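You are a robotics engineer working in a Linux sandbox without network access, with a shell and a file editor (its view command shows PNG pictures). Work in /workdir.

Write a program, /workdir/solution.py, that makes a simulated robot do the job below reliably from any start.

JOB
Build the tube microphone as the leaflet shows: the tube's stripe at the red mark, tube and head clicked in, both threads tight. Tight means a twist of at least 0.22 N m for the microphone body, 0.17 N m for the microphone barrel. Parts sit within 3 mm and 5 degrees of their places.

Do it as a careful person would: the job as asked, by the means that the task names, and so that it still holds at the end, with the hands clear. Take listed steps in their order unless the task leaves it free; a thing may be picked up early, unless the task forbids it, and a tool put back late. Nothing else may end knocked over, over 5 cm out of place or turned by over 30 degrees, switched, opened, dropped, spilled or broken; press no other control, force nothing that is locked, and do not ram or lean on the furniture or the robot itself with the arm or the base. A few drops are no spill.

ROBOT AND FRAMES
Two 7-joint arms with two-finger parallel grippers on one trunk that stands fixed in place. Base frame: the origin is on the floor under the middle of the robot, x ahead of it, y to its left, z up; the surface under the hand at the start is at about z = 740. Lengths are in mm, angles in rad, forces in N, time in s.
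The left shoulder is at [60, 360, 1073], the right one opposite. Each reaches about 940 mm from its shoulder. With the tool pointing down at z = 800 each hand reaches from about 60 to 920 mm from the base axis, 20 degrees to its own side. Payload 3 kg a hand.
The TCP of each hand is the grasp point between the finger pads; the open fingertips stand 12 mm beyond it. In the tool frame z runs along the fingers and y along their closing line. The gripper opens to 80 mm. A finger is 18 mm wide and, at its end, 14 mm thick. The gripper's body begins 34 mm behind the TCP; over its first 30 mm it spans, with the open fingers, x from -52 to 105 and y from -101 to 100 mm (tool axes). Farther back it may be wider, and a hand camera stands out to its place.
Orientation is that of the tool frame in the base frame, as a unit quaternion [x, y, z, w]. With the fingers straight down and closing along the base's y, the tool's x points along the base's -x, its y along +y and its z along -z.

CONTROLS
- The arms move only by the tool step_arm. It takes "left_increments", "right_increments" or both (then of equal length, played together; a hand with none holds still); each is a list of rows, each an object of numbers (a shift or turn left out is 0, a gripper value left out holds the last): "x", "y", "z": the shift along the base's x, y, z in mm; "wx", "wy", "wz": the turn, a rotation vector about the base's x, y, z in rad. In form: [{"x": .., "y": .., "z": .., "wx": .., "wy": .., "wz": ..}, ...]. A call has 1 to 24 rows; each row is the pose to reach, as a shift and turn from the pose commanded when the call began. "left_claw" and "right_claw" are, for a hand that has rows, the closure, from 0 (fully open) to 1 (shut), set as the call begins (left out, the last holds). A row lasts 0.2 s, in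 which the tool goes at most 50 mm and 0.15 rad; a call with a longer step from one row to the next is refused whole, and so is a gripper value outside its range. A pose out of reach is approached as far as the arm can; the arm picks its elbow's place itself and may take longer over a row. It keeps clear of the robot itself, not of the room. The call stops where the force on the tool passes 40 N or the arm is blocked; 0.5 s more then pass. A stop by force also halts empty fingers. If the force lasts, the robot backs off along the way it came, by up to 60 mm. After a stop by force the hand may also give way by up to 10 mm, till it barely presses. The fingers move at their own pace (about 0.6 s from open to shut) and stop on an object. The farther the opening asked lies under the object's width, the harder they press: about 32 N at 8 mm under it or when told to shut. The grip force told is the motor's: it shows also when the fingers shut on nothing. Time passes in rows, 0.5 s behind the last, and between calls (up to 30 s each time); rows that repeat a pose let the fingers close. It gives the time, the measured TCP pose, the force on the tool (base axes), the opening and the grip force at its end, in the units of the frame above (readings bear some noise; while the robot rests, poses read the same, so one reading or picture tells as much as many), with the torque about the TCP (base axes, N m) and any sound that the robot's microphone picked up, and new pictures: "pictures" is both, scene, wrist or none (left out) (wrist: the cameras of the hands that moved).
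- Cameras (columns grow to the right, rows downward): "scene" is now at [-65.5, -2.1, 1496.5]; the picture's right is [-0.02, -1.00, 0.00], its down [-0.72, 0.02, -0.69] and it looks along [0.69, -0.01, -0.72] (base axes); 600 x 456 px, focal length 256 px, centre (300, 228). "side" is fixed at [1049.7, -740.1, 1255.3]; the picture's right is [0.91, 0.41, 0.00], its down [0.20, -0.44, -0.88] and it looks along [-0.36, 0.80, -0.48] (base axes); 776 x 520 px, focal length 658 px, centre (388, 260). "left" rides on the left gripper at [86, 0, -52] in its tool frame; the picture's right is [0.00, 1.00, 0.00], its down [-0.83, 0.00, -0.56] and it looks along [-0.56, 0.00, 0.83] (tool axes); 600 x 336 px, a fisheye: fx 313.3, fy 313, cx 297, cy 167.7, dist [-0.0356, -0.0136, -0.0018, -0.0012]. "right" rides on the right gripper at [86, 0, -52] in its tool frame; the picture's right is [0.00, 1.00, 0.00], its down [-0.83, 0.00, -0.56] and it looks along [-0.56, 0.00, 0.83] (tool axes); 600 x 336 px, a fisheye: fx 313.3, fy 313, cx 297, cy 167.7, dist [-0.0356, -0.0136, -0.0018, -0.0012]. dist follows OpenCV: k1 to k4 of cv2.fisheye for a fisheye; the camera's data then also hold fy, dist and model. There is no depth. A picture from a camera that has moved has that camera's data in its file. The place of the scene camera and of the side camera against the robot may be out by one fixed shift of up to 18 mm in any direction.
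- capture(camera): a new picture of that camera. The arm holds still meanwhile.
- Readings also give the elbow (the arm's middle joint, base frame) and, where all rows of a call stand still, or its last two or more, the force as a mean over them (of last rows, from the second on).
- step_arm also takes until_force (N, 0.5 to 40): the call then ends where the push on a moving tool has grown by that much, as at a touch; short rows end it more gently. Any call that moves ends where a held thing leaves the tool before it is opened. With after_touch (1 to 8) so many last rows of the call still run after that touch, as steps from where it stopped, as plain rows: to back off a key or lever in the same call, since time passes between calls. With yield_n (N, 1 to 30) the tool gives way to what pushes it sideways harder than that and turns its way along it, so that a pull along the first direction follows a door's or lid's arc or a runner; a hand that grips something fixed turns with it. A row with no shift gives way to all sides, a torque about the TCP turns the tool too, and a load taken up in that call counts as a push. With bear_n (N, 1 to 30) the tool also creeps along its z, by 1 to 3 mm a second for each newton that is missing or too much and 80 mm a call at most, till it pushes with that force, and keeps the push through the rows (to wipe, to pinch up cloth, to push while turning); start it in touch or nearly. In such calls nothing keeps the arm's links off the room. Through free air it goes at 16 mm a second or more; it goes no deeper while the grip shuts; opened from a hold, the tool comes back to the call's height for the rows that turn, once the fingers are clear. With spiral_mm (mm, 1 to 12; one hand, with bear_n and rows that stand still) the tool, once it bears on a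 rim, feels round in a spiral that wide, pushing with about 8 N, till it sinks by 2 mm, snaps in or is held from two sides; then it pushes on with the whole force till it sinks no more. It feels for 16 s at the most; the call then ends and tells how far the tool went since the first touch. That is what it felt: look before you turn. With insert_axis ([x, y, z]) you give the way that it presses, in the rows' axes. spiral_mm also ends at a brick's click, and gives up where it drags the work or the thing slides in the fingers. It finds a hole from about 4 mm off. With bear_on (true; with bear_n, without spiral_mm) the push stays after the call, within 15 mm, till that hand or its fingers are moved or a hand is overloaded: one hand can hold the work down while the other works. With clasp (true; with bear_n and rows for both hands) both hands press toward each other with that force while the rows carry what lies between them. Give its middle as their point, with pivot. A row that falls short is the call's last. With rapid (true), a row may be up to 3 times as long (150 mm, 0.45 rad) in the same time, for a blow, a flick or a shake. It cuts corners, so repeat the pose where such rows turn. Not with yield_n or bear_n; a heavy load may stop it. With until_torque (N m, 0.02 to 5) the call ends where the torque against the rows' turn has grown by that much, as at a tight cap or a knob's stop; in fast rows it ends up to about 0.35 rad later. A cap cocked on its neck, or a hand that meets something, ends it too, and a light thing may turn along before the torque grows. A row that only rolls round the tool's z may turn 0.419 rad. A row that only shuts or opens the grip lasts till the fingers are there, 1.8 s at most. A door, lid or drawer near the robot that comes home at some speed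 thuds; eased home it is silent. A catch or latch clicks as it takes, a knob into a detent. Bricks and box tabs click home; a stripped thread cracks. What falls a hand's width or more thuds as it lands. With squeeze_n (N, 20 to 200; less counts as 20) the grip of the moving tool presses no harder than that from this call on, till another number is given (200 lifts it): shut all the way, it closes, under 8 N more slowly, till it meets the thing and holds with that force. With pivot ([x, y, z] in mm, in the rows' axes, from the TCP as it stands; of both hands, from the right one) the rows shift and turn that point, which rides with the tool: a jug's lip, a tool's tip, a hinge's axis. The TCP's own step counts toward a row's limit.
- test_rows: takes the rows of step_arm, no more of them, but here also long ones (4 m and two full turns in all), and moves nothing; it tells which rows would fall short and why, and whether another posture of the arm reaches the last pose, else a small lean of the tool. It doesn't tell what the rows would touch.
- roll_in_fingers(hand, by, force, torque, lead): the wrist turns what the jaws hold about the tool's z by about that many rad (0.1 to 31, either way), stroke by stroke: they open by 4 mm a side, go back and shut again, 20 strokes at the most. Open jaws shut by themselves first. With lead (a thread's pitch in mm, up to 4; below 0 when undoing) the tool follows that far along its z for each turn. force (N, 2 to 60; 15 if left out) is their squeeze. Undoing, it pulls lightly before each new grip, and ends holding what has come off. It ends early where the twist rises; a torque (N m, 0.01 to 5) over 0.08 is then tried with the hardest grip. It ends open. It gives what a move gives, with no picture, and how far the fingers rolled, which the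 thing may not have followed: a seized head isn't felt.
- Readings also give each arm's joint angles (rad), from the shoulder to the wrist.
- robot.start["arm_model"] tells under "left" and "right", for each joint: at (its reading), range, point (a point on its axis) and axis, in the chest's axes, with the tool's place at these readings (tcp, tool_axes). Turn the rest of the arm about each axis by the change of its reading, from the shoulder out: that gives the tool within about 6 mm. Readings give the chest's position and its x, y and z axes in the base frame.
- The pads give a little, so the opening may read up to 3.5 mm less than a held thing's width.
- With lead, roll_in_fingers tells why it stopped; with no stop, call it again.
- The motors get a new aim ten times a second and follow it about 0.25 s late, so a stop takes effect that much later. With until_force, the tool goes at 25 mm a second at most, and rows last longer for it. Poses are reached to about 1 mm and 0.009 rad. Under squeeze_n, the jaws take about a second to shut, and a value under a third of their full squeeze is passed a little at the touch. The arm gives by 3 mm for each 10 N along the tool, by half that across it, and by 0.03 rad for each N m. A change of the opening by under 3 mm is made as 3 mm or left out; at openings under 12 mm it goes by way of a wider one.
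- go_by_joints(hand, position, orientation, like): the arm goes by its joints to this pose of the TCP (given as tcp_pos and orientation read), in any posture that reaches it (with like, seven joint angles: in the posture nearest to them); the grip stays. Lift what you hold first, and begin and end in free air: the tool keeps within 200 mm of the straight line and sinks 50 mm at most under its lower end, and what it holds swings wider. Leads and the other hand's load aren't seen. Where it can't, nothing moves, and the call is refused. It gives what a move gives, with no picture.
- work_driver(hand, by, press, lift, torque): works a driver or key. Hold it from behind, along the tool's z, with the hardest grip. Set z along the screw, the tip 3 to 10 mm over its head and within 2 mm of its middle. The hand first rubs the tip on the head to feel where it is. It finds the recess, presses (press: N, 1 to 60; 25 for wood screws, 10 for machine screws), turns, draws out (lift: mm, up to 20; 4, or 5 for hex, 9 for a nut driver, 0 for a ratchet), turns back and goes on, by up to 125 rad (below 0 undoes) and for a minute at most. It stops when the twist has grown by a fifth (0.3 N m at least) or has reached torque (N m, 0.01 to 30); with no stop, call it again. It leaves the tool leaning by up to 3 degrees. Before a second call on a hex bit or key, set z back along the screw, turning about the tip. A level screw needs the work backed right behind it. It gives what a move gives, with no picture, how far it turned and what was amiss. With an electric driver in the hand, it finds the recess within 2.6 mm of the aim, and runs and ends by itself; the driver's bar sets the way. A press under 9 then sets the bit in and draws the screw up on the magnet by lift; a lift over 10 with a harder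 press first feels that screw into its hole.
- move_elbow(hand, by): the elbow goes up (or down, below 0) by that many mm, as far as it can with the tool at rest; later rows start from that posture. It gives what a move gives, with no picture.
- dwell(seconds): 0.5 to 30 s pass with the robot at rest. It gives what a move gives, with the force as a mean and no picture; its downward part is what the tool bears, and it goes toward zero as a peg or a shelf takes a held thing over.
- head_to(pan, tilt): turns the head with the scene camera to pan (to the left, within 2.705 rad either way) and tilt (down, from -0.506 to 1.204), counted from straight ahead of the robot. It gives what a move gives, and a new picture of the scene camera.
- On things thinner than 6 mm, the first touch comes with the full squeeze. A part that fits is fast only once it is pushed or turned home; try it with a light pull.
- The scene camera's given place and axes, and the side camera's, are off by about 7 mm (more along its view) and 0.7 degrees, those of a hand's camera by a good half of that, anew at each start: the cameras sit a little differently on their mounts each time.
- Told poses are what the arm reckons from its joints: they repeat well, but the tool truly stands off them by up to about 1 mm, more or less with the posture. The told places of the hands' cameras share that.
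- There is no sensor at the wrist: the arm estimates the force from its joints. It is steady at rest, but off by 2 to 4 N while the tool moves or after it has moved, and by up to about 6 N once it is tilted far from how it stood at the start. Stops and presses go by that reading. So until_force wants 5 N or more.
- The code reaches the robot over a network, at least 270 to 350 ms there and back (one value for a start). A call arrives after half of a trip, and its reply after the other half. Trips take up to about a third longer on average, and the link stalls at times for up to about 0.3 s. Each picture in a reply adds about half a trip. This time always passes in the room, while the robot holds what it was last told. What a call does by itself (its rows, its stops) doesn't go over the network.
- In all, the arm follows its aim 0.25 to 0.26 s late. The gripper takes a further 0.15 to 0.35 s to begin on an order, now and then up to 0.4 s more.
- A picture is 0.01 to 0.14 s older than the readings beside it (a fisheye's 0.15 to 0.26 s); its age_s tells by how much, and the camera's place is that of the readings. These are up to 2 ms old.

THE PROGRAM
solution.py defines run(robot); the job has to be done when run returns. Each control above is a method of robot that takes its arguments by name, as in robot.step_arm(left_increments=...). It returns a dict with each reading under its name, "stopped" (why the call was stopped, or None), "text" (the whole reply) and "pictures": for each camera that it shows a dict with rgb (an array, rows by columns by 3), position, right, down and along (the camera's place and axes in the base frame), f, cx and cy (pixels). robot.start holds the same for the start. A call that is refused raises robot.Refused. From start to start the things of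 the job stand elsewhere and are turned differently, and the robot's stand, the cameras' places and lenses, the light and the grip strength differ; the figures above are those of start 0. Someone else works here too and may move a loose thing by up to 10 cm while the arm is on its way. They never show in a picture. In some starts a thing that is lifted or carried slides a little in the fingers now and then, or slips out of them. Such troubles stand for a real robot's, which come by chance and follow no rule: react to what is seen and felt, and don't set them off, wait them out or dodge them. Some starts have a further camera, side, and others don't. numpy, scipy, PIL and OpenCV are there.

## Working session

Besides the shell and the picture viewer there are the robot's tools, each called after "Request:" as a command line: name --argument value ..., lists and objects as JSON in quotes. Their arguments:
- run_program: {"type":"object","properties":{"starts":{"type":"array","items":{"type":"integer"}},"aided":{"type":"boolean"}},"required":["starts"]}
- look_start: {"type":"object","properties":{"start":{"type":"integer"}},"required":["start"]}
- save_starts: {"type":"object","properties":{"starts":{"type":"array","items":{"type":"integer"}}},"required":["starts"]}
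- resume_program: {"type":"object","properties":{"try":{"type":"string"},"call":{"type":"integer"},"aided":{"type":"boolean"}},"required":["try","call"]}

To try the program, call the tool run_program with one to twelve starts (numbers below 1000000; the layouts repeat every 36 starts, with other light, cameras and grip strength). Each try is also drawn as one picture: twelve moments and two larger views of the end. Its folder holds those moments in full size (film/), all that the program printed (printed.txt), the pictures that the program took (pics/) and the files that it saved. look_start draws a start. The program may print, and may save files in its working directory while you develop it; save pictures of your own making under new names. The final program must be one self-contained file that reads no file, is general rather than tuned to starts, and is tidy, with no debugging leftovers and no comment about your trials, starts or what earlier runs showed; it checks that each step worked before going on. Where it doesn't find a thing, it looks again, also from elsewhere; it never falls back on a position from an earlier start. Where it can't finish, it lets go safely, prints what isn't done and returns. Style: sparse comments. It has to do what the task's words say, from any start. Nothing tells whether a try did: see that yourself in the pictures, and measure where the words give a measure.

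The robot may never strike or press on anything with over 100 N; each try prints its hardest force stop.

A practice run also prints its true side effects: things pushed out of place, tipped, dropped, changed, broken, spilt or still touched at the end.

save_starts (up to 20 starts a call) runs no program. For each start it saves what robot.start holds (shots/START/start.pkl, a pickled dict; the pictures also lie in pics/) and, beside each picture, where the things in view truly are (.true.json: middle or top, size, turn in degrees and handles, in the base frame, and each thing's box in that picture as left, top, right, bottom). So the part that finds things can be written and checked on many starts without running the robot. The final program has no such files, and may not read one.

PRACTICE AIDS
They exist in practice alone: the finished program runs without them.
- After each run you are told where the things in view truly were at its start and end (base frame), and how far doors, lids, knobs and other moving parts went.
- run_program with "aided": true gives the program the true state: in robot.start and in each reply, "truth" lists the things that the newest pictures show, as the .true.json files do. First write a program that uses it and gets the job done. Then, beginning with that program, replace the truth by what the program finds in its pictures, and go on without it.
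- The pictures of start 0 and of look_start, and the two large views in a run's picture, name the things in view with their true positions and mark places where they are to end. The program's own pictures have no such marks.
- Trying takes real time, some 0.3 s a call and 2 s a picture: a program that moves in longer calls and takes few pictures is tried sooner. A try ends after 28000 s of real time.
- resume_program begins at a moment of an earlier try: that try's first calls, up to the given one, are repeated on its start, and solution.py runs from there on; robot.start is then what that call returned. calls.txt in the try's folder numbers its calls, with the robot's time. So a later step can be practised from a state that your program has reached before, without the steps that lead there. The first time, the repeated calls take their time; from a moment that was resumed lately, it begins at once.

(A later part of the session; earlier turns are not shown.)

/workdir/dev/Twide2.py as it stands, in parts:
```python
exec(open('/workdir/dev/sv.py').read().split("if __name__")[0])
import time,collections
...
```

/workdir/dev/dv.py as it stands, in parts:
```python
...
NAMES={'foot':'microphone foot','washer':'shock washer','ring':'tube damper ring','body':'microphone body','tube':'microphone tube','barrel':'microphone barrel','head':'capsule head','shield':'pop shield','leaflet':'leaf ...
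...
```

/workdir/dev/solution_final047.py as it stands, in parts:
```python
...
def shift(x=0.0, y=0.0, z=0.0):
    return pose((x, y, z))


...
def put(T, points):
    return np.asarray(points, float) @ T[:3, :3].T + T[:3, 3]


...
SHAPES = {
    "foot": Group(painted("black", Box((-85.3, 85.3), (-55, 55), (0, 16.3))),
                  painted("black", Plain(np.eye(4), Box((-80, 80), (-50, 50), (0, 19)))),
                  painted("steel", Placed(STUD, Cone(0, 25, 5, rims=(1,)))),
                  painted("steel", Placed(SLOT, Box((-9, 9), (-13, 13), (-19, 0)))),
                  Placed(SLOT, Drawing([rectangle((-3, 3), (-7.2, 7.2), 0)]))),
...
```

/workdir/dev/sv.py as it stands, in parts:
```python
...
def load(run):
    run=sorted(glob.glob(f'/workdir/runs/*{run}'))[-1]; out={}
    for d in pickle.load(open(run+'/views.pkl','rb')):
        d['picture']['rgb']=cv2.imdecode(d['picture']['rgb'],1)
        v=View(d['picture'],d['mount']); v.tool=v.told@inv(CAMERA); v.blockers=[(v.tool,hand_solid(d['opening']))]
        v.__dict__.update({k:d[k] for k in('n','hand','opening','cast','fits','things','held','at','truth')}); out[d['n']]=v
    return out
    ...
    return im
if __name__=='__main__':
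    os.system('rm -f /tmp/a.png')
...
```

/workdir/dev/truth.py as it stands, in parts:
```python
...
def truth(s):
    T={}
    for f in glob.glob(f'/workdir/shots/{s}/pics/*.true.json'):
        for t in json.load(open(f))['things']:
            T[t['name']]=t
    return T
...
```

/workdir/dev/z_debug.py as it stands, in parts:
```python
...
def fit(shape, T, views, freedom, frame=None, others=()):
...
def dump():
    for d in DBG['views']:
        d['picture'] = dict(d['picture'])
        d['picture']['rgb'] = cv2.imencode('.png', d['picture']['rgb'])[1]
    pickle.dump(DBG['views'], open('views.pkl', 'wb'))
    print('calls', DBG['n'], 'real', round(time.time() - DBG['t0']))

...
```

Request:
run_program --starts '[336,344,345,346,347,348,349,350,351,352,353,354]' --aided true

```text
start 336: the program ran to its end; ended at 924 s after 393 calls; force stops 0; side effects: none; picture: runs/059_start336/film.png
truly, at the start (base frame, mm): microphone foot middle [409.0, -155.0, 762.0], turned 91.0 degrees; shock washer middle [547.0, 39.0, 747.0], turned 56.0 degrees; tube damper ring middle [656.0, -123.0, 746.0], turned 9.0 degrees; pop shield middle [660.0, -332.0, 852.0], turned -90.0 degrees; microphone body middle [358.0, 128.0, 764.0], turned 18.0 degrees; microphone tube middle [550.0, -166.0, 756.0], turned -51.0 degrees; microphone barrel middle [617.0, 146.0, 766.0], turned -71.0 degrees; capsule head middle [597.0, -276.0, 765.0], turned -134.0 degrees
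truly, at the end (base frame, mm): microphone foot middle [406.0, -157.0, 762.0], turned 90.0 degrees; shock washer middle [406.0, -187.0, 766.0], turned 58.0 degrees; tube damper ring middle [407.0, -187.0, 844.0], turned 31.0 degrees; pop shield middle [407.0, -105.0, 871.0], turned 89.0 degrees; microphone body middle [406.0, -187.0, 797.0], turned 137.0 degrees; microphone tube middle [406.0, -187.0, 843.0], turned 137.0 degrees; microphone barrel middle [406.0, -187.0, 851.0], turned -104.0 degrees; capsule head middle [406.0, -187.0, 928.0], turned -54.0 degrees
[204] Trouble with the ring: the ring doesn't sit in its place.
[378] Trouble with the shield: the shield doesn't go on.
[393] The microphone is built.
[393] calls 393 real 1469

start 344: the program ran to its end; ended at 1042 s after 483 calls; force stops 0; side effects: none; picture: runs/059_start344/film.png
truly, at the start (base frame, mm): microphone foot middle [814.0, 91.0, 762.0], turned 131.0 degrees; shock washer middle [555.0, -47.0, 747.0], turned 90.0 degrees; tube damper ring middle [516.0, 332.0, 746.0], turned -114.0 degrees; pop shield middle [590.0, 432.0, 852.0], turned 90.0 degrees; microphone body middle [574.0, 214.0, 764.0], turned 140.0 degrees; microphone tube middle [752.0, 273.0, 756.0], turned -147.0 degrees; microphone barrel middle [631.0, 63.0, 766.0], turned 30.0 degrees; capsule head middle [790.0, 411.0, 765.0], turned -29.0 degrees; leaflet middle [361.0, 80.0, 873.0], turned 90.0 degrees
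truly, at the end (base frame, mm): microphone foot middle [737.0, 140.0, 762.0], turned 137.0 degrees; shock washer middle [758.0, 119.0, 766.0], turned 92.0 degrees; tube damper ring middle [759.0, 119.0, 844.0], turned -166.0 degrees; pop shield middle [699.0, 175.0, 871.0], turned 138.0 degrees; microphone body middle [759.0, 119.0, 797.0], turned -151.0 degrees; microphone tube middle [759.0, 119.0, 843.0], turned -152.0 degrees; microphone barrel middle [759.0, 119.0, 851.0], turned -76.0 degrees; capsule head middle [759.0, 119.0, 928.0], turned -150.0 degrees; drum head middle [440.0, -555.0, 809.0], turned -90.0 degrees
[284] Trouble with the ring: the ring doesn't sit in its place.
[483] The microphone is built.
[483] calls 483 real 1502

start 345: the program ran to its end; ended at 980 s after 434 calls; force stops 1, the hardest at 41 N; side effects: none; picture: runs/059_start345/film.png
truly, at the start (base frame, mm): microphone foot middle [763.0, -55.0, 762.0], turned -52.0 degrees; shock washer middle [675.0, -273.0, 747.0], turned -131.0 degrees; tube damper ring middle [711.0, 108.0, 746.0], turned -103.0 degrees; pop shield middle [590.0, 332.0, 852.0], turned 90.0 degrees; microphone body middle [569.0, -41.0, 764.0], turned 26.0 degrees; microphone tube middle [542.0, 187.0, 756.0], turned 150.0 degrees; microphone barrel middle [553.0, -216.0, 766.0], turned -137.0 degrees; capsule head middle [763.0, 226.0, 765.0], turned -177.0 degrees; leaflet middle [396.0, 93.0, 873.0], turned 86.0 degrees; drum head middle [440.0, -655.0, 809.0], turned -90.0 degrees
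truly, at the end (base frame, mm): microphone foot middle [680.0, -58.0, 762.0], turned -114.0 degrees; shock washer middle [693.0, -31.0, 766.0], turned -126.0 degrees; tube damper ring middle [692.0, -31.0, 844.0], turned -134.0 degrees; pop shield middle [659.0, -106.0, 871.0], turned 66.0 degrees; microphone body middle [692.0, -31.0, 797.0], turned 31.0 degrees; microphone tube middle [692.0, -31.0, 843.0], turned 31.0 degrees; microphone barrel middle [692.0, -31.0, 851.0], turned -74.0 degrees; capsule head middle [693.0, -31.0, 928.0], turned -29.0 degrees; drum head middle [440.0, -655.0, 809.0], turned -90.0 degrees
[140] Trouble with the tube: the tube isn't where it was.
[434] The microphone is built.
[434] calls 434 real 1478

start 346: the program ran to its end; ended at 906 s after 396 calls; force stops 0; side effects: none; picture: runs/059_start346/film.png
truly, at the start (base frame, mm): microphone foot middle [513.0, 6.0, 762.0], turned -130.0 degrees; shock washer middle [678.0, 230.0, 747.0], turned 3.0 degrees; tube damper ring middle [480.0, -236.0, 746.0], turned 83.0 degrees; pop shield middle [710.0, -282.0, 852.0], turned -90.0 degrees; microphone body middle [596.0, 215.0, 764.0], turned 162.0 degrees; microphone tube middle [773.0, -226.0, 756.0], turned -16.0 degrees; microphone barrel middle [693.0, 67.0, 766.0], turned 67.0 degrees; capsule head middle [703.0, -335.0, 765.0], turned -89.0 degrees
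truly, at the end (base frame, mm): microphone foot middle [512.0, 9.0, 762.0], turned -130.0 degrees; shock washer middle [531.0, 31.0, 766.0], turned -22.0 degrees; tube damper ring middle [530.0, 31.0, 844.0], turned 83.0 degrees; pop shield middle [478.0, -31.0, 871.0], turned -131.0 degrees; microphone body middle [531.0, 32.0, 797.0], turned -118.0 degrees; microphone tube middle [531.0, 32.0, 843.0], turned -119.0 degrees; microphone barrel middle [531.0, 32.0, 851.0], turned 76.0 degrees; capsule head middle [531.0, 32.0, 929.0], turned 66.0 degrees
[395] The microphone is built.
[395] calls 395 real 1375

start 347: the program ran to its end; ended at 841 s after 369 calls; force stops 0; side effects: none; picture: runs/059_start347/film.png
truly, at the start (base frame, mm): microphone foot middle [746.0, -52.0, 762.0], turned -152.0 degrees; shock washer middle [703.0, 86.0, 747.0], turned 40.0 degrees; tube damper ring middle [573.0, 44.0, 746.0], turned 5.0 degrees; pop shield middle [590.0, 432.0, 852.0], turned 90.0 degrees; microphone body middle [697.0, -186.0, 764.0], turned -8.0 degrees; microphone tube middle [670.0, 311.0, 756.0], turned 171.0 degrees; microphone barrel middle [609.0, -243.0, 766.0], turned 69.0 degrees; capsule head middle [793.0, 339.0, 765.0], turned 40.0 degrees; leaflet middle [410.0, 97.0, 873.0], turned 91.0 degrees; drum head middle [440.0, -555.0, 809.0], turned -90.0 degrees
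truly, at the end (base frame, mm): microphone foot middle [746.0, -52.0, 762.0], turned -153.0 degrees; shock washer middle [772.0, -38.0, 766.0], turned 22.0 degrees; tube damper ring middle [772.0, -38.0, 844.0], turned -25.0 degrees; pop shield middle [699.0, -76.0, 871.0], turned 27.0 degrees; microphone body middle [773.0, -38.0, 797.0], turned -25.0 degrees; microphone tube middle [773.0, -38.0, 843.0], turned -25.0 degrees; microphone barrel middle [773.0, -38.0, 851.0], turned 65.0 degrees; capsule head middle [773.0, -38.0, 928.0], turned -45.0 degrees; drum head middle [440.0, -555.0, 809.0], turned -90.0 degrees
[369] The microphone is built.
[369] calls 369 real 1267

start 348: the program ran to its end; ended at 1280 s after 558 calls; force stops 2, the hardest at 40 N; side effects: none; picture: runs/059_start348/film.png
truly, at the start (base frame, mm): microphone foot middle [792.0, -191.0, 762.0], turned 19.0 degrees; shock washer middle [825.0, -337.0, 747.0], turned -93.0 degrees; tube damper ring middle [845.0, -63.0, 746.0], turned -17.0 degrees; pop shield middle [640.0, 282.0, 852.0], turned 90.0 degrees; microphone body middle [618.0, -91.0, 764.0], turned -171.0 degrees; microphone tube middle [626.0, 43.0, 756.0], turned -70.0 degrees; microphone barrel middle [608.0, -335.0, 766.0], turned -39.0 degrees; capsule head middle [805.0, 47.0, 765.0], turned -112.0 degrees; leaflet middle [405.0, -92.0, 873.0], turned 91.0 degrees; drum head middle [490.0, -705.0, 809.0], turned -90.0 degrees
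truly, at the end (base frame, mm): microphone foot middle [661.0, -214.0, 762.0], turned 6.0 degrees; shock washer middle [631.0, -218.0, 766.0], turned -86.0 degrees; tube damper ring middle [631.0, -218.0, 844.0], turned 31.0 degrees; pop shield middle [712.0, -209.0, 871.0], turned -174.0 degrees; microphone body middle [631.0, -218.0, 797.0], turned 26.0 degrees; microphone tube middle [631.0, -218.0, 843.0], turned 25.0 degrees; microphone barrel middle [631.0, -218.0, 851.0], turned 40.0 degrees; capsule head middle [632.0, -218.0, 928.0], turned 30.0 degrees; drum head middle [490.0, -705.0, 809.0], turned -90.0 degrees
[96] Trouble with the foot: stopped in row 3 (right hand): the force on the tool passed its limit at 40 N (the readings are from after the stop); the commanded pose is now the measured one.
[128] Trouble with the foot: the foot isn't where it was.
[558] The microphone is built.
[558] calls 558 real 1925

start 349: the program ran to its end; ended at 839 s after 371 calls; force stops 0; side effects: none; picture: runs/059_start349/film.png
truly, at the start (base frame, mm): microphone foot middle [492.0, 45.0, 762.0], turned -94.0 degrees; shock washer middle [771.0, 12.0, 747.0], turned -133.0 degrees; tube damper ring middle [725.0, -124.0, 746.0], turned -177.0 degrees; pop shield middle [760.0, -432.0, 852.0], turned -90.0 degrees; microphone body middle [650.0, 113.0, 764.0], turned -174.0 degrees; microphone tube middle [686.0, -250.0, 756.0], turned 146.0 degrees; microphone barrel middle [685.0, -34.0, 766.0], turned -88.0 degrees; capsule head middle [897.0, -312.0, 760.0], turned 160.0 degrees
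truly, at the end (base frame, mm): microphone foot middle [492.0, 45.0, 762.0], turned -94.0 degrees; shock washer middle [493.0, 75.0, 766.0], turned 163.0 degrees; tube damper ring middle [494.0, 74.0, 844.0], turned 164.0 degrees; pop shield middle [487.0, -7.0, 871.0], turned -94.0 degrees; microphone body middle [494.0, 75.0, 797.0], turned -81.0 degrees; microphone tube middle [494.0, 75.0, 843.0], turned -80.0 degrees; microphone barrel middle [494.0, 75.0, 851.0], turned -96.0 degrees; capsule head middle [494.0, 74.0, 928.0], turned 93.0 degrees
[371] The microphone is built.
[371] calls 371 real 1267

start 350: the program ran to its end; ended at 906 s after 406 calls; force stops 0; side effects: none; picture: runs/059_start350/film.png
truly, at the start (base frame, mm): microphone foot middle [769.0, 127.0, 762.0], turned 130.0 degrees; shock washer middle [587.0, 22.0, 747.0], turned -63.0 degrees; tube damper ring middle [576.0, 169.0, 746.0], turned -105.0 degrees; pop shield middle [590.0, 482.0, 852.0], turned 90.0 degrees; microphone body middle [663.0, -23.0, 764.0], turned -16.0 degrees; microphone tube middle [559.0, 249.0, 756.0], turned -152.0 degrees; microphone barrel middle [856.0, -88.0, 766.0], turned 15.0 degrees; capsule head middle [759.0, 441.0, 765.0], turned -25.0 degrees; leaflet middle [380.0, 106.0, 873.0], turned 86.0 degrees; drum head middle [440.0, -505.0, 809.0], turned -90.0 degrees
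truly, at the end (base frame, mm): microphone foot middle [664.0, 125.0, 762.0], turned 66.0 degrees; shock washer middle [652.0, 97.0, 766.0], turned -57.0 degrees; tube damper ring middle [651.0, 98.0, 844.0], turned -120.0 degrees; pop shield middle [684.0, 173.0, 871.0], turned 67.0 degrees; microphone body middle [651.0, 97.0, 797.0], turned -44.0 degrees; microphone tube middle [651.0, 97.0, 843.0], turned -45.0 degrees; microphone barrel middle [651.0, 97.0, 851.0], turned 61.0 degrees; capsule head middle [652.0, 98.0, 928.0], turned 91.0 degrees; drum head middle [440.0, -505.0, 809.0], turned -90.0 degrees; drum shell middle [495.0, -790.0, 790.0], turned -90.0 degrees
[406] The microphone is built.
[406] calls 406 real 1380

start 351: the program ran to its end; ended at 985 s after 411 calls; force stops 0; side effects: none; picture: runs/059_start351/film.png
truly, at the start (base frame, mm): microphone foot middle [419.0, 81.0, 762.0], turned -84.0 degrees; shock washer middle [674.0, 375.0, 747.0], turned -25.0 degrees; tube damper ring middle [542.0, -282.0, 746.0], turned 171.0 degrees; pop shield middle [660.0, -332.0, 852.0], turned -90.0 degrees; microphone body middle [444.0, 295.0, 764.0], turned -56.0 degrees; microphone tube middle [547.0, -174.0, 756.0], turned -63.0 degrees; microphone barrel middle [648.0, -62.0, 766.0], turned -163.0 degrees; capsule head middle [427.0, -175.0, 765.0], turned 13.0 degrees
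truly, at the end (base frame, mm): microphone foot middle [418.0, 81.0, 762.0], turned -84.0 degrees; shock washer middle [414.0, 111.0, 766.0], turned -65.0 degrees; tube damper ring middle [414.0, 111.0, 844.0], turned 170.0 degrees; pop shield middle [424.0, 29.0, 871.0], turned -84.0 degrees; microphone body middle [415.0, 111.0, 797.0], turned -122.0 degrees; microphone tube middle [415.0, 111.0, 843.0], turned -122.0 degrees; microphone barrel middle [415.0, 111.0, 851.0], turned -77.0 degrees; capsule head middle [416.0, 110.0, 928.0], turned 2.0 degrees
[93] Trouble with the body: the body has slipped out of the fingers.
[411] The microphone is built.
[411] calls 411 real 1489

start 352: the program ran to its end; ended at 1216 s after 560 calls; force stops 0; side effects: none; picture: runs/059_start352/film.png
truly, at the start (base frame, mm): microphone foot middle [642.0, -67.0, 762.0], turned 154.0 degrees; shock washer middle [833.0, 46.0, 747.0], turned -33.0 degrees; tube damper ring middle [534.0, 89.0, 746.0], turned -27.0 degrees; pop shield middle [590.0, 332.0, 852.0], turned 90.0 degrees; microphone body middle [580.0, -371.0, 764.0], turned -143.0 degrees; microphone tube middle [586.0, 92.0, 756.0], turned 52.0 degrees; microphone barrel middle [812.0, -112.0, 766.0], turned -63.0 degrees; capsule head middle [745.0, 232.0, 765.0], turned -89.0 degrees; leaflet middle [378.0, -72.0, 873.0], turned 88.0 degrees; drum head middle [440.0, -655.0, 809.0], turned -90.0 degrees
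truly, at the end (base frame, mm): microphone foot middle [642.0, -67.0, 762.0], turned 153.0 degrees; shock washer middle [668.0, -81.0, 766.0], turned -44.0 degrees; tube damper ring middle [668.0, -81.0, 844.0], turned -91.0 degrees; pop shield middle [595.0, -44.0, 871.0], turned 153.0 degrees; microphone body middle [668.0, -81.0, 797.0], turned 92.0 degrees; microphone tube middle [668.0, -81.0, 843.0], turned 94.0 degrees; microphone barrel middle [668.0, -81.0, 851.0], turned -72.0 degrees; capsule head middle [669.0, -81.0, 928.0], turned 7.0 degrees; drum head middle [440.0, -655.0, 809.0], turned -90.0 degrees
[181] Trouble with the ring: the ring has slipped out of the fingers.
[227] Trouble with the ring: the ring has slipped out of the fingers.
[287] Trouble with the ring: the ring doesn't sit in its place.
[468] Trouble with the shield: the shield doesn't go on.
[482] Trouble with the shield: the shield doesn't go on.
[559] The microphone is built.
[559] calls 559 real 1655

start 353: the program ran to its end; ended at 895 s after 390 calls; force stops 0; side effects: none; picture: runs/059_start353/film.png
truly, at the start (base frame, mm): microphone foot middle [688.0, -104.0, 762.0], turned 179.0 degrees; shock washer middle [511.0, 27.0, 747.0], turned 118.0 degrees; tube damper ring middle [451.0, -100.0, 746.0], turned -68.0 degrees; pop shield middle [660.0, -432.0, 852.0], turned -90.0 degrees; microphone body middle [544.0, -57.0, 764.0], turned 4.0 degrees; microphone tube middle [430.0, -237.0, 756.0], turned 69.0 degrees; microphone barrel middle [641.0, 119.0, 766.0], turned 49.0 degrees; capsule head middle [506.0, -472.0, 765.0], turned 75.0 degrees
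truly, at the end (base frame, mm): microphone foot middle [678.0, -43.0, 762.0], turned -179.0 degrees; shock washer middle [708.0, -42.0, 766.0], turned 134.0 degrees; tube damper ring middle [708.0, -42.0, 844.0], turned -92.0 degrees; pop shield middle [626.0, -44.0, 871.0], turned 2.0 degrees; microphone body middle [708.0, -42.0, 797.0], turned 5.0 degrees; microphone tube middle [708.0, -42.0, 843.0], turned 6.0 degrees; microphone barrel middle [708.0, -42.0, 851.0], turned 50.0 degrees; capsule head middle [708.0, -43.0, 928.0], turned -40.0 degrees
[389] The microphone is built.
[389] calls 389 real 1344

start 354: the program ran to its end; ended at 1300 s after 584 calls; force stops 1, the hardest at 40 N; side effects: none; picture: runs/059_start354/film.png
truly, at the start (base frame, mm): microphone foot middle [742.0, 53.0, 762.0], turned -28.0 degrees; shock washer middle [728.0, -249.0, 747.0], turned 13.0 degrees; tube damper ring middle [600.0, 81.0, 746.0], turned 12.0 degrees; pop shield middle [590.0, 382.0, 852.0], turned 90.0 degrees; microphone body middle [533.0, 94.0, 764.0], turned 5.0 degrees; microphone tube middle [537.0, 262.0, 758.0], turned -153.0 degrees; microphone barrel middle [654.0, -139.0, 766.0], turned -48.0 degrees; capsule head middle [502.0, 358.0, 765.0], turned 93.0 degrees; leaflet middle [363.0, 67.0, 873.0], turned 92.0 degrees; drum head middle [440.0, -605.0, 809.0], turned -90.0 degrees
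truly, at the end (base frame, mm): microphone foot middle [703.0, 8.0, 762.0], turned -80.0 degrees; shock washer middle [697.0, 37.0, 766.0], turned 54.0 degrees; tube damper ring middle [697.0, 38.0, 844.0], turned -10.0 degrees; pop shield middle [712.0, -43.0, 871.0], turned 100.0 degrees; microphone body middle [698.0, 38.0, 797.0], turned -65.0 degrees; microphone tube middle [698.0, 38.0, 843.0], turned -67.0 degrees; microphone barrel middle [698.0, 38.0, 851.0], turned -81.0 degrees; capsule head middle [698.0, 38.0, 928.0], turned -39.0 degrees; drum head middle [440.0, -605.0, 809.0], turned -90.0 degrees
[62] Trouble with the foot: stopped in row 3 (right hand): the force on the tool passed its limit at 40 N (the readings are from after the stop); the commanded pose is now the measured one.
[192] Trouble with the body: the body isn't where it was.
[584] The microphone is built.
[584] calls 584 real 1748
```

```bash
cd /workdir/dev; cat lg.sh; grep -n "PRINT" ../runs/059_start3{36,44,52,48,54}/log.txt | cut -c1-200
```

```text
#!/bin/bash
# lg.sh run [from] [to] : short log
d=$(ls -d /workdir/runs/*$1 | tail -1)
awk -F'[][]' -v a=${2:-0} -v b=${3:-99999} '$2>=a && $2<=b' $d/log.txt | grep -v "go_by_joints.*[0-9] *$" | grep -v "step_arm.*{} ->.*[0-9] *$" | grep -v "capture" | grep -v " choose " | sed -E 's/ M \[[^]]*\]//; s/\[0\. 0\. 0\. 0\. 0\. 0\.\] //; s/the force on the tool changed by as much as was asked/felt/; s/ +/ /g' | cut -c1-${W:-330}
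../runs/059_start336/log.txt:397:[204] PRINT Trouble with the ring: the ring doesn't sit in its place.
../runs/059_start336/log.txt:890:[378] PRINT Trouble with the shield: the shield doesn't go on.
../runs/059_start336/log.txt:928:[393] PRINT The microphone is built.
../runs/059_start336/log.txt:929:[393] PRINT calls 393 real 1469
../runs/059_start344/log.txt:486:[284] PRINT Trouble with the ring: the ring doesn't sit in its place.
../runs/059_start344/log.txt:805:[483] PRINT The microphone is built.
../runs/059_start344/log.txt:806:[483] PRINT calls 483 real 1502
../runs/059_start352/log.txt:313:[181] PRINT Trouble with the ring: the ring has slipped out of the fingers.
../runs/059_start352/log.txt:364:[227] PRINT Trouble with the ring: the ring has slipped out of the fingers.
../runs/059_start352/log.txt:450:[287] PRINT Trouble with the ring: the ring doesn't sit in its place.
../runs/059_start352/log.txt:804:[468] PRINT Trouble with the shield: the shield doesn't go on.
../runs/059_start352/log.txt:835:[482] PRINT Trouble with the shield: the shield doesn't go on.
../runs/059_start352/log.txt:1003:[559] PRINT The microphone is built.
../runs/059_start352/log.txt:1004:[559] PRINT calls 559 real 1655
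../runs/059_start348/log.txt:1895:[96] PRINT Trouble with the foot: stopped in row 3 (right hand): the force on the tool passed its limit at 40 N (the readings are from after the stop); the commanded 
../runs/059_start348/log.txt:2485:[128] PRINT Trouble with the foot: the foot isn't where it was.
../runs/059_start348/log.txt:3984:[558] PRINT The microphone is built.
../runs/059_start348/log.txt:3985:[558] PRINT calls 558 real 1925
../runs/059_start354/log.txt:240:[62] PRINT Trouble with the foot: stopped in row 3 (right hand): the force on the tool passed its limit at 40 N (the readings are from after the stop); the commanded p
../runs/059_start354/log.txt:582:[192] PRINT Trouble with the body: the body isn't where it was.
../runs/059_start354/log.txt:1154:[584] PRINT The microphone is built.
../runs/059_start354/log.txt:1155:[584] PRINT calls 584 real 1748
```

```bash
cd /workdir/dev; W=220 ./lg.sh 059_start336 186 215 | grep -v "genexpr"; echo; W=220 ./lg.sh 059_start336 364 393 | grep -v "genexpr"
```

```text
[189] t459 step_arm left [ 0. -0. -25. 0. 0. 0.] {'until_force': 12} -> [ 655.9 -123.6 753.3] F [ 0.7 -1. -0.9] w 55.0 0.1 
[190] t460 step_arm left {'left_claw': 0.58} -> [ 656.1 -124.1 754.4] F [ 0.5 -0.6 -1.1] w 27.3 11.6 stopped in row 2 (left hand): the held thing left the tool; 
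[191] t462 step_arm left [-0.02 0.48 -0.21 -0. -0. 0. ] {'left_claw': 0.58} -> [ 656.2 -124.1 754.4] F [ 0.5 -0.7 -1. ] w 33.9 2.6 
[195] fit ring seek_held 0.46 at [ 408.31 -185.86 907.84] moved [-1.65 0.07 1.28] [-0. 0. 0.]
[195] check_load left ring at [-0. 0. 14.] z [-0. 0. -1.] TRUE ring [406.0, -185.0, 914.0] yaw 36.0 tilt 0 z [908.0, 921.0]
[195] fit group <lambda> 0.62 at [ 406.6 -156.1 739.76] moved [ 0.22 0.28 -0.24] [-0. 0. -0.1]
[195] sight_work [ 406.6 -156.1 739.76] hd 90 tilt 0 TRUE foot [406.0, -157.0, 762.0] yaw 90.0 tilt 0 z [740.0, 785.0]
[197] fit ring seek_held 0.36 at [ 406.93 -186.39 890.25] moved [-0.85 -0.01 0.34] [-0. 0. 0.]
[197] check_load left ring at [-0. 0. 14.] z [-0. 0. -1.] TRUE ring [405.0, -186.0, 896.0] yaw 36.0 tilt 0 z [890.0, 902.0]
[197] fit group <lambda> 0.65 at [ 406.89 -156.1 739.77] moved [-0. -0.28 -0.23] [-0. 0. 0.16]
[197] sight_work [ 406.89 -156.1 739.77] hd 90 tilt 0 TRUE foot [406.0, -157.0, 762.0] yaw 90.0 tilt 0 z [740.0, 785.0]
[199] fit ring seek_held 0.43 at [ 407.11 -186.34 882.56] moved [-1.58 0.06 1.23] [-0. 0. 0.]
[199] check_load left ring at [-0. 0. 14.] z [-0. 0. -1.] TRUE ring [404.0, -186.0, 889.0] yaw 36.0 tilt 0 z [883.0, 895.0]
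[199] fit group <lambda> 0.64 at [ 407.24 -156.43 739.66] moved [-0.33 -0.35 -0.34] [-0. 0. -0.1]
[199] sight_work [ 407.24 -156.43 739.66] hd 90 tilt 0 TRUE foot [406.0, -157.0, 762.0] yaw 90.0 tilt 0 z [740.0, 785.0]
[201] t477 step_arm left [ 0. 0. -17. 0. 0. 0.] {'until_force': 7} -> [ 405.7 -186.9 879.9] F [-0.6 -2.4 -0.5] w 37.4 21.3 
[201] height left ring 29.5
[202] t479 step_arm left {'left_claw': 0.38} -> [ 405.7 -187. 879.9] F [-0.8 -2. -0.2] w 50.3 0.2 
[204] fit group <lambda> 0.65 at [ 406.24 -156.23 739.8 ] moved [ 0.2 1. -0.2] [0. 0. 0.25]
[204] sight_work [ 406.24 -156.23 739.8 ] hd 90 tilt 0 TRUE foot [406.0, -157.0, 762.0] yaw 90.0 tilt 0 z [740.0, 785.0]
[204] stands_at ring 7.1 TRUE ring [407.0, -187.0, 844.0] yaw 36.0 tilt 0 z [838.0, 850.0]
[204] PRINT Trouble with the ring: the ring doesn't sit in its place.
[206] fit group <lambda> 0.64 at [ 406.4 -156.11 739.8 ] moved [ 0.12 -0.16 -0.2 ] [-0. 0. 0.16]
[206] sight_work [ 406.4 -156.11 739.8 ] hd 90 tilt 0 TRUE foot [406.0, -157.0, 762.0] yaw 90.0 tilt 0 z [740.0, 785.0]
[206] stands_at ring 1.3 TRUE ring [407.0, -187.0, 844.0] yaw 36.0 tilt 0 z [838.0, 850.0]
[207] t486 step_arm left {'left_claw': 0.61} -> [ 406.2 -185.8 920.6] F [-1.2 -0.9 0.1] w 31.2 0.1 
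[209] fit group <lambda> 0.65 at [ 406.62 -156.45 739.79] moved [-0.35 -0.22 -0.21] [-0. 0. -0.07]
[209] sight_work [ 406.62 -156.45 739.79] hd 90 tilt 0 TRUE foot [406.0, -157.0, 762.0] yaw 90.0 tilt 0 z [740.0, 785.0]
[211] t492 step_arm left [ 0.09 0.06 -22. 0. 0. 0. ] {'until_force': 10} -> [ 405.3 -187.6 862.8] F [-2.1 -1.2 -0.7] w 31.2 0.1 stopped in row 8 (left hand): felt; 
[213] t496 step_arm left {'left_claw': 0.0} -> [ 404.6 -186.7 910.4] F [-2.1 -1.6 -1.2] w 80.0 0.1 
[214] fit group <lambda> 0.64 at [ 406.89 -156.33 739.74] moved [ 0.12 -0.27 -0.26] [-0. 0. -0.08]
[214] sight_work [ 406.89 -156.33 739.74] hd 90 tilt 0 TRUE foot [406.0, -157.0, 762.0] yaw 90.0 tilt 0 z [740.0, 785.0]
[214] stands_at ring 1.5 TRUE ring [407.0, -187.0, 844.0] yaw 36.0 tilt 0 z [838.0, 850.0]
[214] DONE ring True TRUE ring [407.0, -187.0, 844.0] yaw 36.0 tilt 0 z [838.0, 850.0]
[214] CHECKPOINT barrel

[367] fit shield seek_held 0.58 at [ 408.37 -104.47 806.99] moved [-0.27 0.05 0.64] [-0. 0. 0.]
[367] check_load right shield at [ -0.05 0.27 212.64] z [-0. -0. -1.] TRUE shield [408.0, -105.0, 918.0] yaw -91.0 tilt 0 z [808.0, 1028.0]
[367] fit group <lambda> 0.61 at [ 405.4 -156.28 739.83] moved [ 0.57 1.08 -0.17] [-0. 0. 0.08]
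[367] sight_work [ 405.4 -156.28 739.83] hd 90 tilt 0 TRUE foot [406.0, -157.0, 762.0] yaw 90.0 tilt 0 z [740.0, 785.0]
[369] fit shield seek_held 0.58 at [ 404.39 -103.91 790.69] moved [ 0.06 0.01 -0.12] [-0. 0. 0.]
[369] check_load right shield at [ -0.06 0.21 212.52] z [-0. -0. -1.] TRUE shield [405.0, -104.0, 901.0] yaw -90.0 tilt 1 z [791.0, 1012.0]
[369] fit group <lambda> 0.56 at [ 405.66 -156.44 739.78] moved [-0.16 -0.26 -0.22] [-0. 0. 0.16]
[369] sight_work [ 405.66 -156.44 739.78] hd 90 tilt 0 TRUE foot [406.0, -157.0, 762.0] yaw 90.0 tilt 0 z [740.0, 785.0]
[371] fit shield seek_held 0.56 at [ 407.47 -104.26 782.42] moved [ 0.02 -0. -0.01] [-0. 0. -0.]
[371] check_load right shield at [ -0.06 0.19 212.51] z [-0. -0. -1.] TRUE shield [407.0, -105.0, 893.0] yaw -91.0 tilt 0 z [783.0, 1003.0]
[371] fit group <lambda> 0.56 at [ 405.67 -156.36 739.84] moved [ 0.08 -0.01 -0.16] [-0. 0. 0.13]
[371] sight_work [ 405.67 -156.36 739.84] hd 90 tilt 0 TRUE foot [406.0, -157.0, 762.0] yaw 90.0 tilt 0 z [740.0, 785.0]
[373] t858 step_arm right [ 0. 0. -25. 0. 0. 0.] {'until_force': 7} -> [ 405.6 -104.1 990.8] F [-0.8 0.3 0.7] w 10.1 33.3 stopped in row 4 (right hand): felt; 
[373] height right shield 18.7
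[374] t860 step_arm right [ -0.24 -0.6 -20.68 -0.01 -0.01 0. ] {'until_force': 10} -> [ 405. -104.2 990.8] F [-0.3 -0.9 0.1] w 10.1 34.5 stopped in row 5 (right hand): felt; 
[374] height right shield 18.7
[375] t862 step_arm right [ 0.36 -0.5 -20.68 -0.01 -0.01 0. ] {'until_force': 10} -> [ 405.3 -104. 990.8] F [-0.6 -0.5 0.7] w 10.1 34.0 stopped in row 4 (right hand): felt; 
[375] height right shield 18.7
[376] t880 step_arm right {'bear_n': 10, 'spiral_mm': 3, 'insert_axis': [0, 0, -1]} -> [ 406. -105.9 990.3] F [ 1.7 -0.5 9. ] w 10.1 34.2 the right tool went since the first touch: [0.3, -2.1, -0.3]
[376] height right shield 18.2
[378] PRINT Trouble with the shield: the shield doesn't go on.
[381] fit shield seek_held 0.48 at [ 408.58 -103.35 808.04] moved [1.99 0.04 0.1 ] [-0. -0. -0.]
[381] check_load right shield at [ -0.1 -1.8 212.61] z [-0. -0. -1.] TRUE shield [408.0, -104.0, 919.0] yaw 90.0 tilt 1 z [808.0, 1030.0]
[381] fit group <lambda> 0.47 at [ 406.71 -156.99 739.93] moved [-0.63 -1.04 -0.07] [-0. 0. -0.57]
[381] sight_work [ 406.71 -156.99 739.93] hd 89 tilt 0 TRUE foot [406.0, -157.0, 762.0] yaw 90.0 tilt 0 z [740.0, 785.0]
[383] fit shield seek_held 0.46 at [ 408.17 -105.35 789.53] moved [1.36 0.01 0.02] [-0. 0. -0.]
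[383] check_load right shield at [ -0.1 -3.16 212.63] z [-0. -0. -1.] TRUE shield [406.0, -105.0, 901.0] yaw 90.0 tilt 1 z [790.0, 1011.0]
[383] fit group <lambda> 0.53 at [ 406.68 -157.12 739.98] moved [-0.13 0.03 -0.02] [-0. 0. -0.42]
[383] sight_work [ 406.68 -157.12 739.98] hd 89 tilt 0 TRUE foot [406.0, -157.0, 762.0] yaw 90.0 tilt 0 z [740.0, 785.0]
[385] fit shield seek_held 0.49 at [ 407.24 -104.47 783.54] moved [-1.03 0.01 -0.47] [-0. -0. -0.]
[385] check_load right shield at [ -0.11 -2.13 212.16] z [-0. -0. -1.] TRUE shield [406.0, -105.0, 894.0] yaw 89.0 tilt 1 z [784.0, 1005.0]
[385] fit group <lambda> 0.46 at [ 407.02 -156.87 740.05] moved [ 0.26 -0.34 0.05] [-0. 0. -0.21]
[385] sight_work [ 407.02 -156.87 740.05] hd 89 tilt 0 TRUE foot [406.0, -157.0, 762.0] yaw 90.0 tilt 0 z [740.0, 785.0]
[387] t909 step_arm right [ 0. 0. -25. 0. 0. 0.] {'until_force': 7} -> [ 406. -104.2 972.6] F [-1.6 0. 6.8] w 10.1 34.0 
[387] height right shield -0.1
[387] height right shield -0.1
[387] height right shield -0.1
[387] height right shield -0.1
[388] t911 step_arm right [ 0. 0. -8. 0. 0. 0.] {'until_force': 10} -> [ 406.7 -104.2 972.5] F [-1.5 -0.6 1.8] w 10.1 34.2 stopped in row 4 (right hand): felt; 
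[389] t913 step_arm right {'right_claw': 0.67} -> [ 405.4 -103.9 972.5] F [-1.4 -0.9 1.3] w 26.1 0.0 
[391] fit group <lambda> 0.51 at [ 406.83 -156.95 739.97] moved [-0.08 0.19 -0.03] [-0. 0. 0.32]
[391] sight_work [ 406.83 -156.95 739.97] hd 89 tilt 0 TRUE foot [406.0, -157.0, 762.0] yaw 90.0 tilt 0 z [740.0, 785.0]
[391] stands_at shield 0.4 TRUE shield [407.0, -105.0, 871.0] yaw 89.0 tilt 0 z [761.0, 981.0]
[391] DONE shield True TRUE shield [407.0, -105.0, 871.0] yaw 89.0 tilt 0 z [761.0, 981.0]
[393] PRINT The microphone is built.
[393] PRINT calls 393 real 1469
```

```bash
cd /workdir/dev; W=220 ./lg.sh 059_start352 440 559 | grep -v "genexpr" | grep -v "fit group"; grep -c "shield doesn't go on" ../runs/05[5-9]*/log.txt ../runs/04[0-7]*/printed.txt | grep -v ":0"
```

```text
[443] t981 step_arm left {'left_claw': 0.68} -> [ 399.7 519.7 1129.7] F [1.2 0.6 0.1] w 26.2 0.1 
[445] fit shield sight 0.69 at [589.48 332.21 742.01] moved [ 1.02 -0.53 -0. ] [-0. -0. -0.24]
[448] fit shield sight 0.74 at [589.67 332.43 742.01] moved [ 0.18 0.22 -0. ] [-0. -0.02 -0.26]
[452] t992 step_arm left [ 0.03 0.02 -25. 0. 0. 0. ] {'until_force': 12} -> [590.3 332.3 954.1] F [0.7 0.3 0.3] w 26.2 0.1 
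[453] t994 step_arm left {'left_claw': 1.0} -> [590.4 332.3 954.2] F [0.7 0.3 0.9] w 10.1 32.0 
[457] fit shield seek_held 0.20 at [594.89 -39.74 806.02] moved [ 4.17 -0.18 2.54] [ 0. 0. -0.]
[457] check_load left shield at [ -0. -0. 212.] z [-0. 0. -1.] TRUE shield [594.0, -44.0, 900.0] yaw 153.0 tilt 0 z [790.0, 1010.0]
[457] sight_work [640.73 -65.31 739.93] hd 153 tilt 0 TRUE foot [642.0, -67.0, 762.0] yaw 153.0 tilt 0 z [740.0, 785.0]
[459] fit shield seek_held 0.32 at [595.09 -37.5 787.99] moved [4.38 0.07 1.83] [-0. 0. -0.]
[459] check_load left shield at [ -0. -0. 212.] z [-0. 0. -1.] TRUE shield [595.0, -43.0, 881.0] yaw 153.0 tilt 0 z [771.0, 991.0]
[459] sight_work [640.9 -65.14 739.97] hd 153 tilt 0 TRUE foot [642.0, -67.0, 762.0] yaw 153.0 tilt 0 z [740.0, 785.0]
[461] fit shield seek_held 0.28 at [596.76 -38.98 780.84] moved [ 4.52 -0.19 1.95] [ 0. 0. -0.]
[461] check_load left shield at [ -0. -0. 212.] z [-0. 0. -1.] TRUE shield [595.0, -43.0, 874.0] yaw 153.0 tilt 0 z [764.0, 985.0]
[461] sight_work [640.75 -65.16 739.98] hd 153 tilt 0 TRUE foot [642.0, -67.0, 762.0] yaw 153.0 tilt 0 z [740.0, 785.0]
[463] t1010 step_arm left [ 0. 0. -25. 0. 0. 0.] {'until_force': 7} -> [595.3 -42.1 991.4] F [1.7 0.9 0. ] w 9.1 31.9 stopped in row 5 (left hand): felt; 
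[463] height left shield 19.3
[464] t1012 step_arm left [ -0.41 0.43 -21.32 -0. 0. -0. ] {'until_force': 10} -> [595.3 -41.7 991.4] F [1.1 0.4 0.1] w 9.1 31.7 stopped in row 5 (left hand): felt; 
[464] height left shield 19.3
[465] t1014 step_arm left [ -0.41 0.03 -21.32 -0. 0. 0.01] {'until_force': 10} -> [595.1 -42.1 991.3] F [ 1.1 0.3 -0.3] w 9.1 31.0 stopped in row 5 (left hand): felt; 
[465] height left shield 19.2
[466] t1031 step_arm left {'bear_n': 10, 'spiral_mm': 3, 'insert_axis': [0, 0, -1]} -> [595.6 -39.6 990.1] F [-0.3 0. 7.8] w 9.1 32.5 the left tool went since the first touch: [0.4, 2.7, -0.8]
[466] height left shield 18.0
[468] PRINT Trouble with the shield: the shield doesn't go on.
[471] fit shield seek_held 0.19 at [593.91 -38.9 805.85] moved [2.27 0.02 2.03] [-0. 0. -0.]
[471] check_load left shield at [ -0. -0. 212.] z [-0. 0. -1.] TRUE shield [594.0, -44.0, 901.0] yaw 153.0 tilt 1 z [790.0, 1011.0]
[471] sight_work [641.08 -65.33 739.99] hd 153 tilt 0 TRUE foot [642.0, -67.0, 762.0] yaw 153.0 tilt 0 z [740.0, 785.0]
[473] fit shield seek_held 0.48 at [596.22 -38.81 787.33] moved [ 2.98 -0.1 2.34] [ 0. 0. -0.]
[473] check_load left shield at [ 0.1 -2.98 214.34] z [-0. 0. -1.] TRUE shield [595.0, -43.0, 883.0] yaw 153.0 tilt 1 z [772.0, 993.0]
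[473] sight_work [640.78 -65.44 739.95] hd 153 tilt 0 TRUE foot [642.0, -67.0, 762.0] yaw 153.0 tilt 0 z [740.0, 785.0]
[475] fit shield seek_held 0.45 at [594.79 -39.47 782.47] moved [2.53 0.09 1.47] [-0. 0. -0.]
[475] check_load left shield at [ 0.01 -5.5 215.81] z [-0. -0. -1.] TRUE shield [594.0, -45.0, 879.0] yaw 153.0 tilt 1 z [769.0, 990.0]
[475] sight_work [640.48 -65.22 740. ] hd 153 tilt 0 TRUE foot [642.0, -67.0, 762.0] yaw 153.0 tilt 0 z [740.0, 785.0]
[477] t1046 step_arm left [ 0. 0. -25. 0. 0. 0.] {'until_force': 7} -> [592.2 -47.6 990.3] F [1.5 0.8 0.8] w 9.1 32.2 stopped in row 6 (left hand): felt; 
[477] height left shield 14.3
[478] t1048 step_arm left [ 0.18 0.78 -16.28 0. 0. 0. ] {'until_force': 10} -> [593.2 -47.4 990.4] F [0.8 1.1 1.8] w 9.1 32.1 stopped in row 5 (left hand): felt; 
[478] height left shield 14.4
[479] t1050 step_arm left [ -0.82 0.58 -16.38 -0. -0. 0. ] {'until_force': 10} -> [592.3 -46.8 990.3] F [0.9 1. 1.7] w 9.1 31.8 stopped in row 6 (left hand): felt; 
[479] height left shield 14.3
[480] t1068 step_arm left {'bear_n': 10, 'spiral_mm': 3, 'insert_axis': [0, 0, -1]} -> [592.6 -43.9 989. ] F [0.9 0.7 7.3] w 9.1 31.5 the left tool went since the first touch: [0.5, 2.9, -1.2]
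[480] height left shield 12.9
[482] PRINT Trouble with the shield: the shield doesn't go on.
[488] t1086 step_arm right {'right_claw': 0.64} -> [ 400. -520. 1129.5] F [0.8 1.3 0.2] w 28.3 0.1 
[489] fit shield seek_held 0.11 at [701.39 69.11 799.81] moved [-0.15 0.04 -0.33] [-0. 0. 0.]
[489] check_load left shield at [ -0.01 5.5 215.81] z [-0. -0. -1.] TRUE shield [672.0, 126.0, 870.0] yaw 119.0 tilt 47 z [787.0, 953.0]
[492] fit shield seek_held 0.36 at [708.03 73.16 795.71] moved [ 7.62 -3.13 2.33] [ 0. 2.81 -0. ]
[494] fit shield seek_held 0.42 at [701.84 69.75 793.58] moved [ 0.55 -4.62 3.82] [0. 0.33 0. ]
[497] t1099 step_arm right [ -8.46 15.48 -17.71 0. 0. 0. ] {'until_force': 12} -> [668.1 131.5 871.6] F [-2. -0.7 1.8] w 28.3 0.1 
[498] t1101 step_arm right {'right_claw': 0.99} -> [667.5 131.5 871.5] F [-3.1 -0.8 2. ] w 14.3 32.4 
[499] t1103 step_arm left {'left_claw': 0.0} -> [624.2 199.3 951.9] F [-0.8 1. 0.1] w 80.1 0.0 
[500] hand_over left 
[501] fit shield seek_held 0.27 at [703.77 67.31 795.19] moved [ 1.53 -0.33 -4.05] [ 0. 0. -0.]
[501] check_load right shield at [ -6. 0. 104.] z [-1. 0. -0.] TRUE shield [671.0, 126.0, 869.0] yaw 119.0 tilt 47 z [787.0, 952.0]
[506] t1122 step_arm right [ 0.29 0.76 -67.29 -0. 0. 0. ] {'until_force': 6} -> [667. 71. 752.6] F [-1.1 0.8 2.8] w 14.0 32.0 stopped in row 19 (right hand): felt; 
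[507] t1124 step_arm right {'right_claw': 0.62} -> [667. 71. 752.6] F [-1.1 1.2 2.6] w 30.1 0.0 
[508] put_down right 
[509] t1126 step_arm right {'right_claw': 0.64} -> [667.3 71. 812.4] F [-0.6 1.7 -0.5] w 30.1 0.1 
[511] best shield q 0.12 [750.13 92.93 763.29] hd -165 tilt 95
[511] spot shield True [554.3 40.47 749.61] hd 15 tilt 91
[514] best shield q 0.12 [716.18 93.08 733.44] hd -166 tilt 87
[514] spot shield True [553.87 39.12 751.03] hd 16 tilt 91
[518] t1144 step_arm right [ -0.63 -0.16 -24.99 0. 0. 0. ] {'until_force': 12} -> [655.5 66.7 754.2] F [-2.1 0.7 2.9] w 30.1 0.1 
[519] t1146 step_arm right {'right_claw': 0.99} -> [655.4 66.8 754. ] F [-1.9 0.7 3.2] w 13.6 32.4 
[524] t1156 step_arm left {'left_claw': 0.68} -> [ 400.1 519.8 1129. ] F [1.2 1. 0.6] w 26.2 0.0 
[525] fit shield seek_held 0.60 at [556.18 64.49 799.87] moved [ 2.62 -0.14 -2.19] [ 0. 0. -0.]
[525] check_load right shield at [ -3.81 0.14 106.62] z [-1. 0. 0.] TRUE shield [596.0, 137.0, 877.0] yaw 62.0 tilt 45 z [793.0, 962.0]
[529] fit shield seek_held 0.64 at [558.05 66.26 797.29] moved [ 0.08 -0.79 3.57] [-0. -0.19 0. ]
[531] fit shield seek_held 0.58 at [557.32 65.88 798.32] moved [-0.16 -0.34 2.35] [-0. 0.19 -0. ]
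[534] t1172 step_arm left [ -8.54 -15.62 -17.56 0. 0. 0. ] {'until_force': 12} -> [631.1 198. 947.8] F [ 0.5 1.2 -1. ] w 26.2 0.1 
[535] t1173 step_arm left {'left_claw': 1.0} -> [631.1 198. 947.8] F [ 0.5 0.8 -1.1] w 10.1 32.3 
[536] t1176 step_arm right {'right_claw': 0.0} -> [591.6 129.4 877.5] F [ 0.2 -0.1 1.1] w 79.8 0.1 
[537] hand_over right 
[541] REFUSED go_by_joints was refused: it found no way there; nothing moved left [-0.19 0.41 0.74 1.54 -0.02 1.09 -1.94] from [-1. 1.07 1.64 1.61 -0.29 1.5 -3.01]
[547] fit shield seek_held 0.66 at [591.56 -42.86 810.2 ] moved [-1.78 -0.04 -2.25] [ 0. -0. -0.]
[547] check_load left shield at [ -0.04 -1.78 209.75] z [ 0. 0. -1.] TRUE shield [593.0, -44.0, 921.0] yaw 153.0 tilt 0 z [810.0, 1031.0]
[547] sight_work [640.85 -65.18 739.96] hd 153 tilt 0 TRUE foot [642.0, -67.0, 762.0] yaw 153.0 tilt 0 z [740.0, 785.0]
[549] fit shield seek_held 0.67 at [595.28 -41.42 790.83] moved [ 0.06 -0.03 -0.37] [0. 0. 0.]
[549] check_load left shield at [ -0.07 -1.72 209.38] z [ 0. 0. -1.] TRUE shield [595.0, -43.0, 901.0] yaw 153.0 tilt 0 z [791.0, 1011.0]
[549] sight_work [640.85 -65.48 739.94] hd 153 tilt 0 TRUE foot [642.0, -67.0, 762.0] yaw 153.0 tilt 0 z [740.0, 785.0]
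[551] fit shield seek_held 0.66 at [593.59 -41.46 783.14] moved [ 0.12 -0.01 -0.05] [0. 0. 0.]
[551] check_load left shield at [ -0.09 -1.6 209.34] z [-0. 0. -1.] TRUE shield [594.0, -43.0, 893.0] yaw 153.0 tilt 0 z [783.0, 1003.0]
[551] sight_work [640.91 -65.45 739.96] hd 153 tilt 0 TRUE foot [642.0, -67.0, 762.0] yaw 153.0 tilt 0 z [740.0, 785.0]
[553] t1204 step_arm left [ 0. 0. -25. 0. 0. 0.] {'until_force': 7} -> [595.7 -40.9 970.5] F [1.8 1. 5. ] w 10.1 32.9 
[553] height left shield 1.0
[553] height left shield 1.0
[553] height left shield 1.0
[553] height left shield 1.0
[554] t1206 step_arm left [ 0. 0. -8. 0. 0. 0.] {'until_force': 10} -> [596.1 -41.3 970.4] F [ 2. 0.9 -0.3] w 10.1 32.0 stopped in row 5 (left hand): felt; 
[555] t1208 step_arm left {'left_claw': 0.67} -> [595.3 -40.3 970.3] F [ 1.5 0.3 -0.3] w 25.9 0.0 
[557] sight_work [640.83 -65.12 739.98] hd 153 tilt 0 TRUE foot [642.0, -67.0, 762.0] yaw 153.0 tilt 0 z [740.0, 785.0]
[557] stands_at shield -0.3 TRUE shield [595.0, -44.0, 871.0] yaw 153.0 tilt 0 z [761.0, 981.0]
[557] DONE shield True TRUE shield [595.0, -44.0, 871.0] yaw 153.0 tilt 0 z [761.0, 981.0]
[559] PRINT The microphone is built.
[559] PRINT calls 559 real 1655
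../runs/059_start336/log.txt:1
../runs/059_start352/log.txt:2
```

```bash
cd /workdir/dev; cat > Twide3.py <<'E'
exec(open('/workdir/dev/sv.py').read().split("if __name__")[0])
import time
MID={'head':-11,'tube':22,'barrel':52,'washer':7,'body':24,'shield':110,'ring':6}
out=[]
for run in sys.argv[2:]:
    try: V=load(run)
    except Exception as e: continue
    for n,v in V.items():
        kinds=[f[4] for f in v.fits]
        if not(('check_load' in kinds or 'seek_held' in kinds) and v.hand in v.held): continue
        hand=v.hand; free=(3,0.2,3,1e-4,1e-4,1e-4)
        name,grip=v.held[hand]; t=v.truth.get(NAMES[name])
        if not t: continue
        holder=v.at[hand]
        err=lambda T:(round(float(np.linalg.norm(put(T,MID[name]*Z)-t['centre'])),1),round(float(np.degrees(np.arccos(T[2,2]))-t['tilt'])))
        T,s=fit(SHAPES[name],holder@grip,[v],free,holder)
        off=(np.array(t['centre'])-put(holder@grip,MID[name]*Z))
        r=dict(run=run,n=n,name=name,end=grip[2,2]<-0.7,s=s,e=err(T),prior=err(holder@grip),off=off,offtool=off@holder[:3,:3])
        if s<0.55:
            W=[fit(SHAPES[name],holder@shift(z=z)@grip,[v],free,holder) for z in(-6,6,11,16,21)]
            T2,s2=max(W,key=second); r.update(s2=s2,e2=err(T2))
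        out.append(r)
pickle.dump(out,open(sys.argv[1],'wb'))
E
L=($(ls -d ../runs/0{40,41,43,44,46,55,57,58,59}_start* | sed 's/.*runs\///')); n=${#L[@]}; echo $n
export OMP_NUM_THREADS=1 OPENBLAS_NUM_THREADS=1
(timeout 560 python3 Twide3.py /tmp/v1.pkl ${L[@]:0:$((n/2))} & timeout 560 python3 Twide3.py /tmp/v2.pkl ${L[@]:$((n/2))}; wait); ls -la /tmp/v?.pkl
```

```text
97
-rw-r--r-- 1 agent agent 256029 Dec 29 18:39 /tmp/v1.pkl
-rw-r--r-- 1 agent agent 271280 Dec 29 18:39 /tmp/v2.pkl
```

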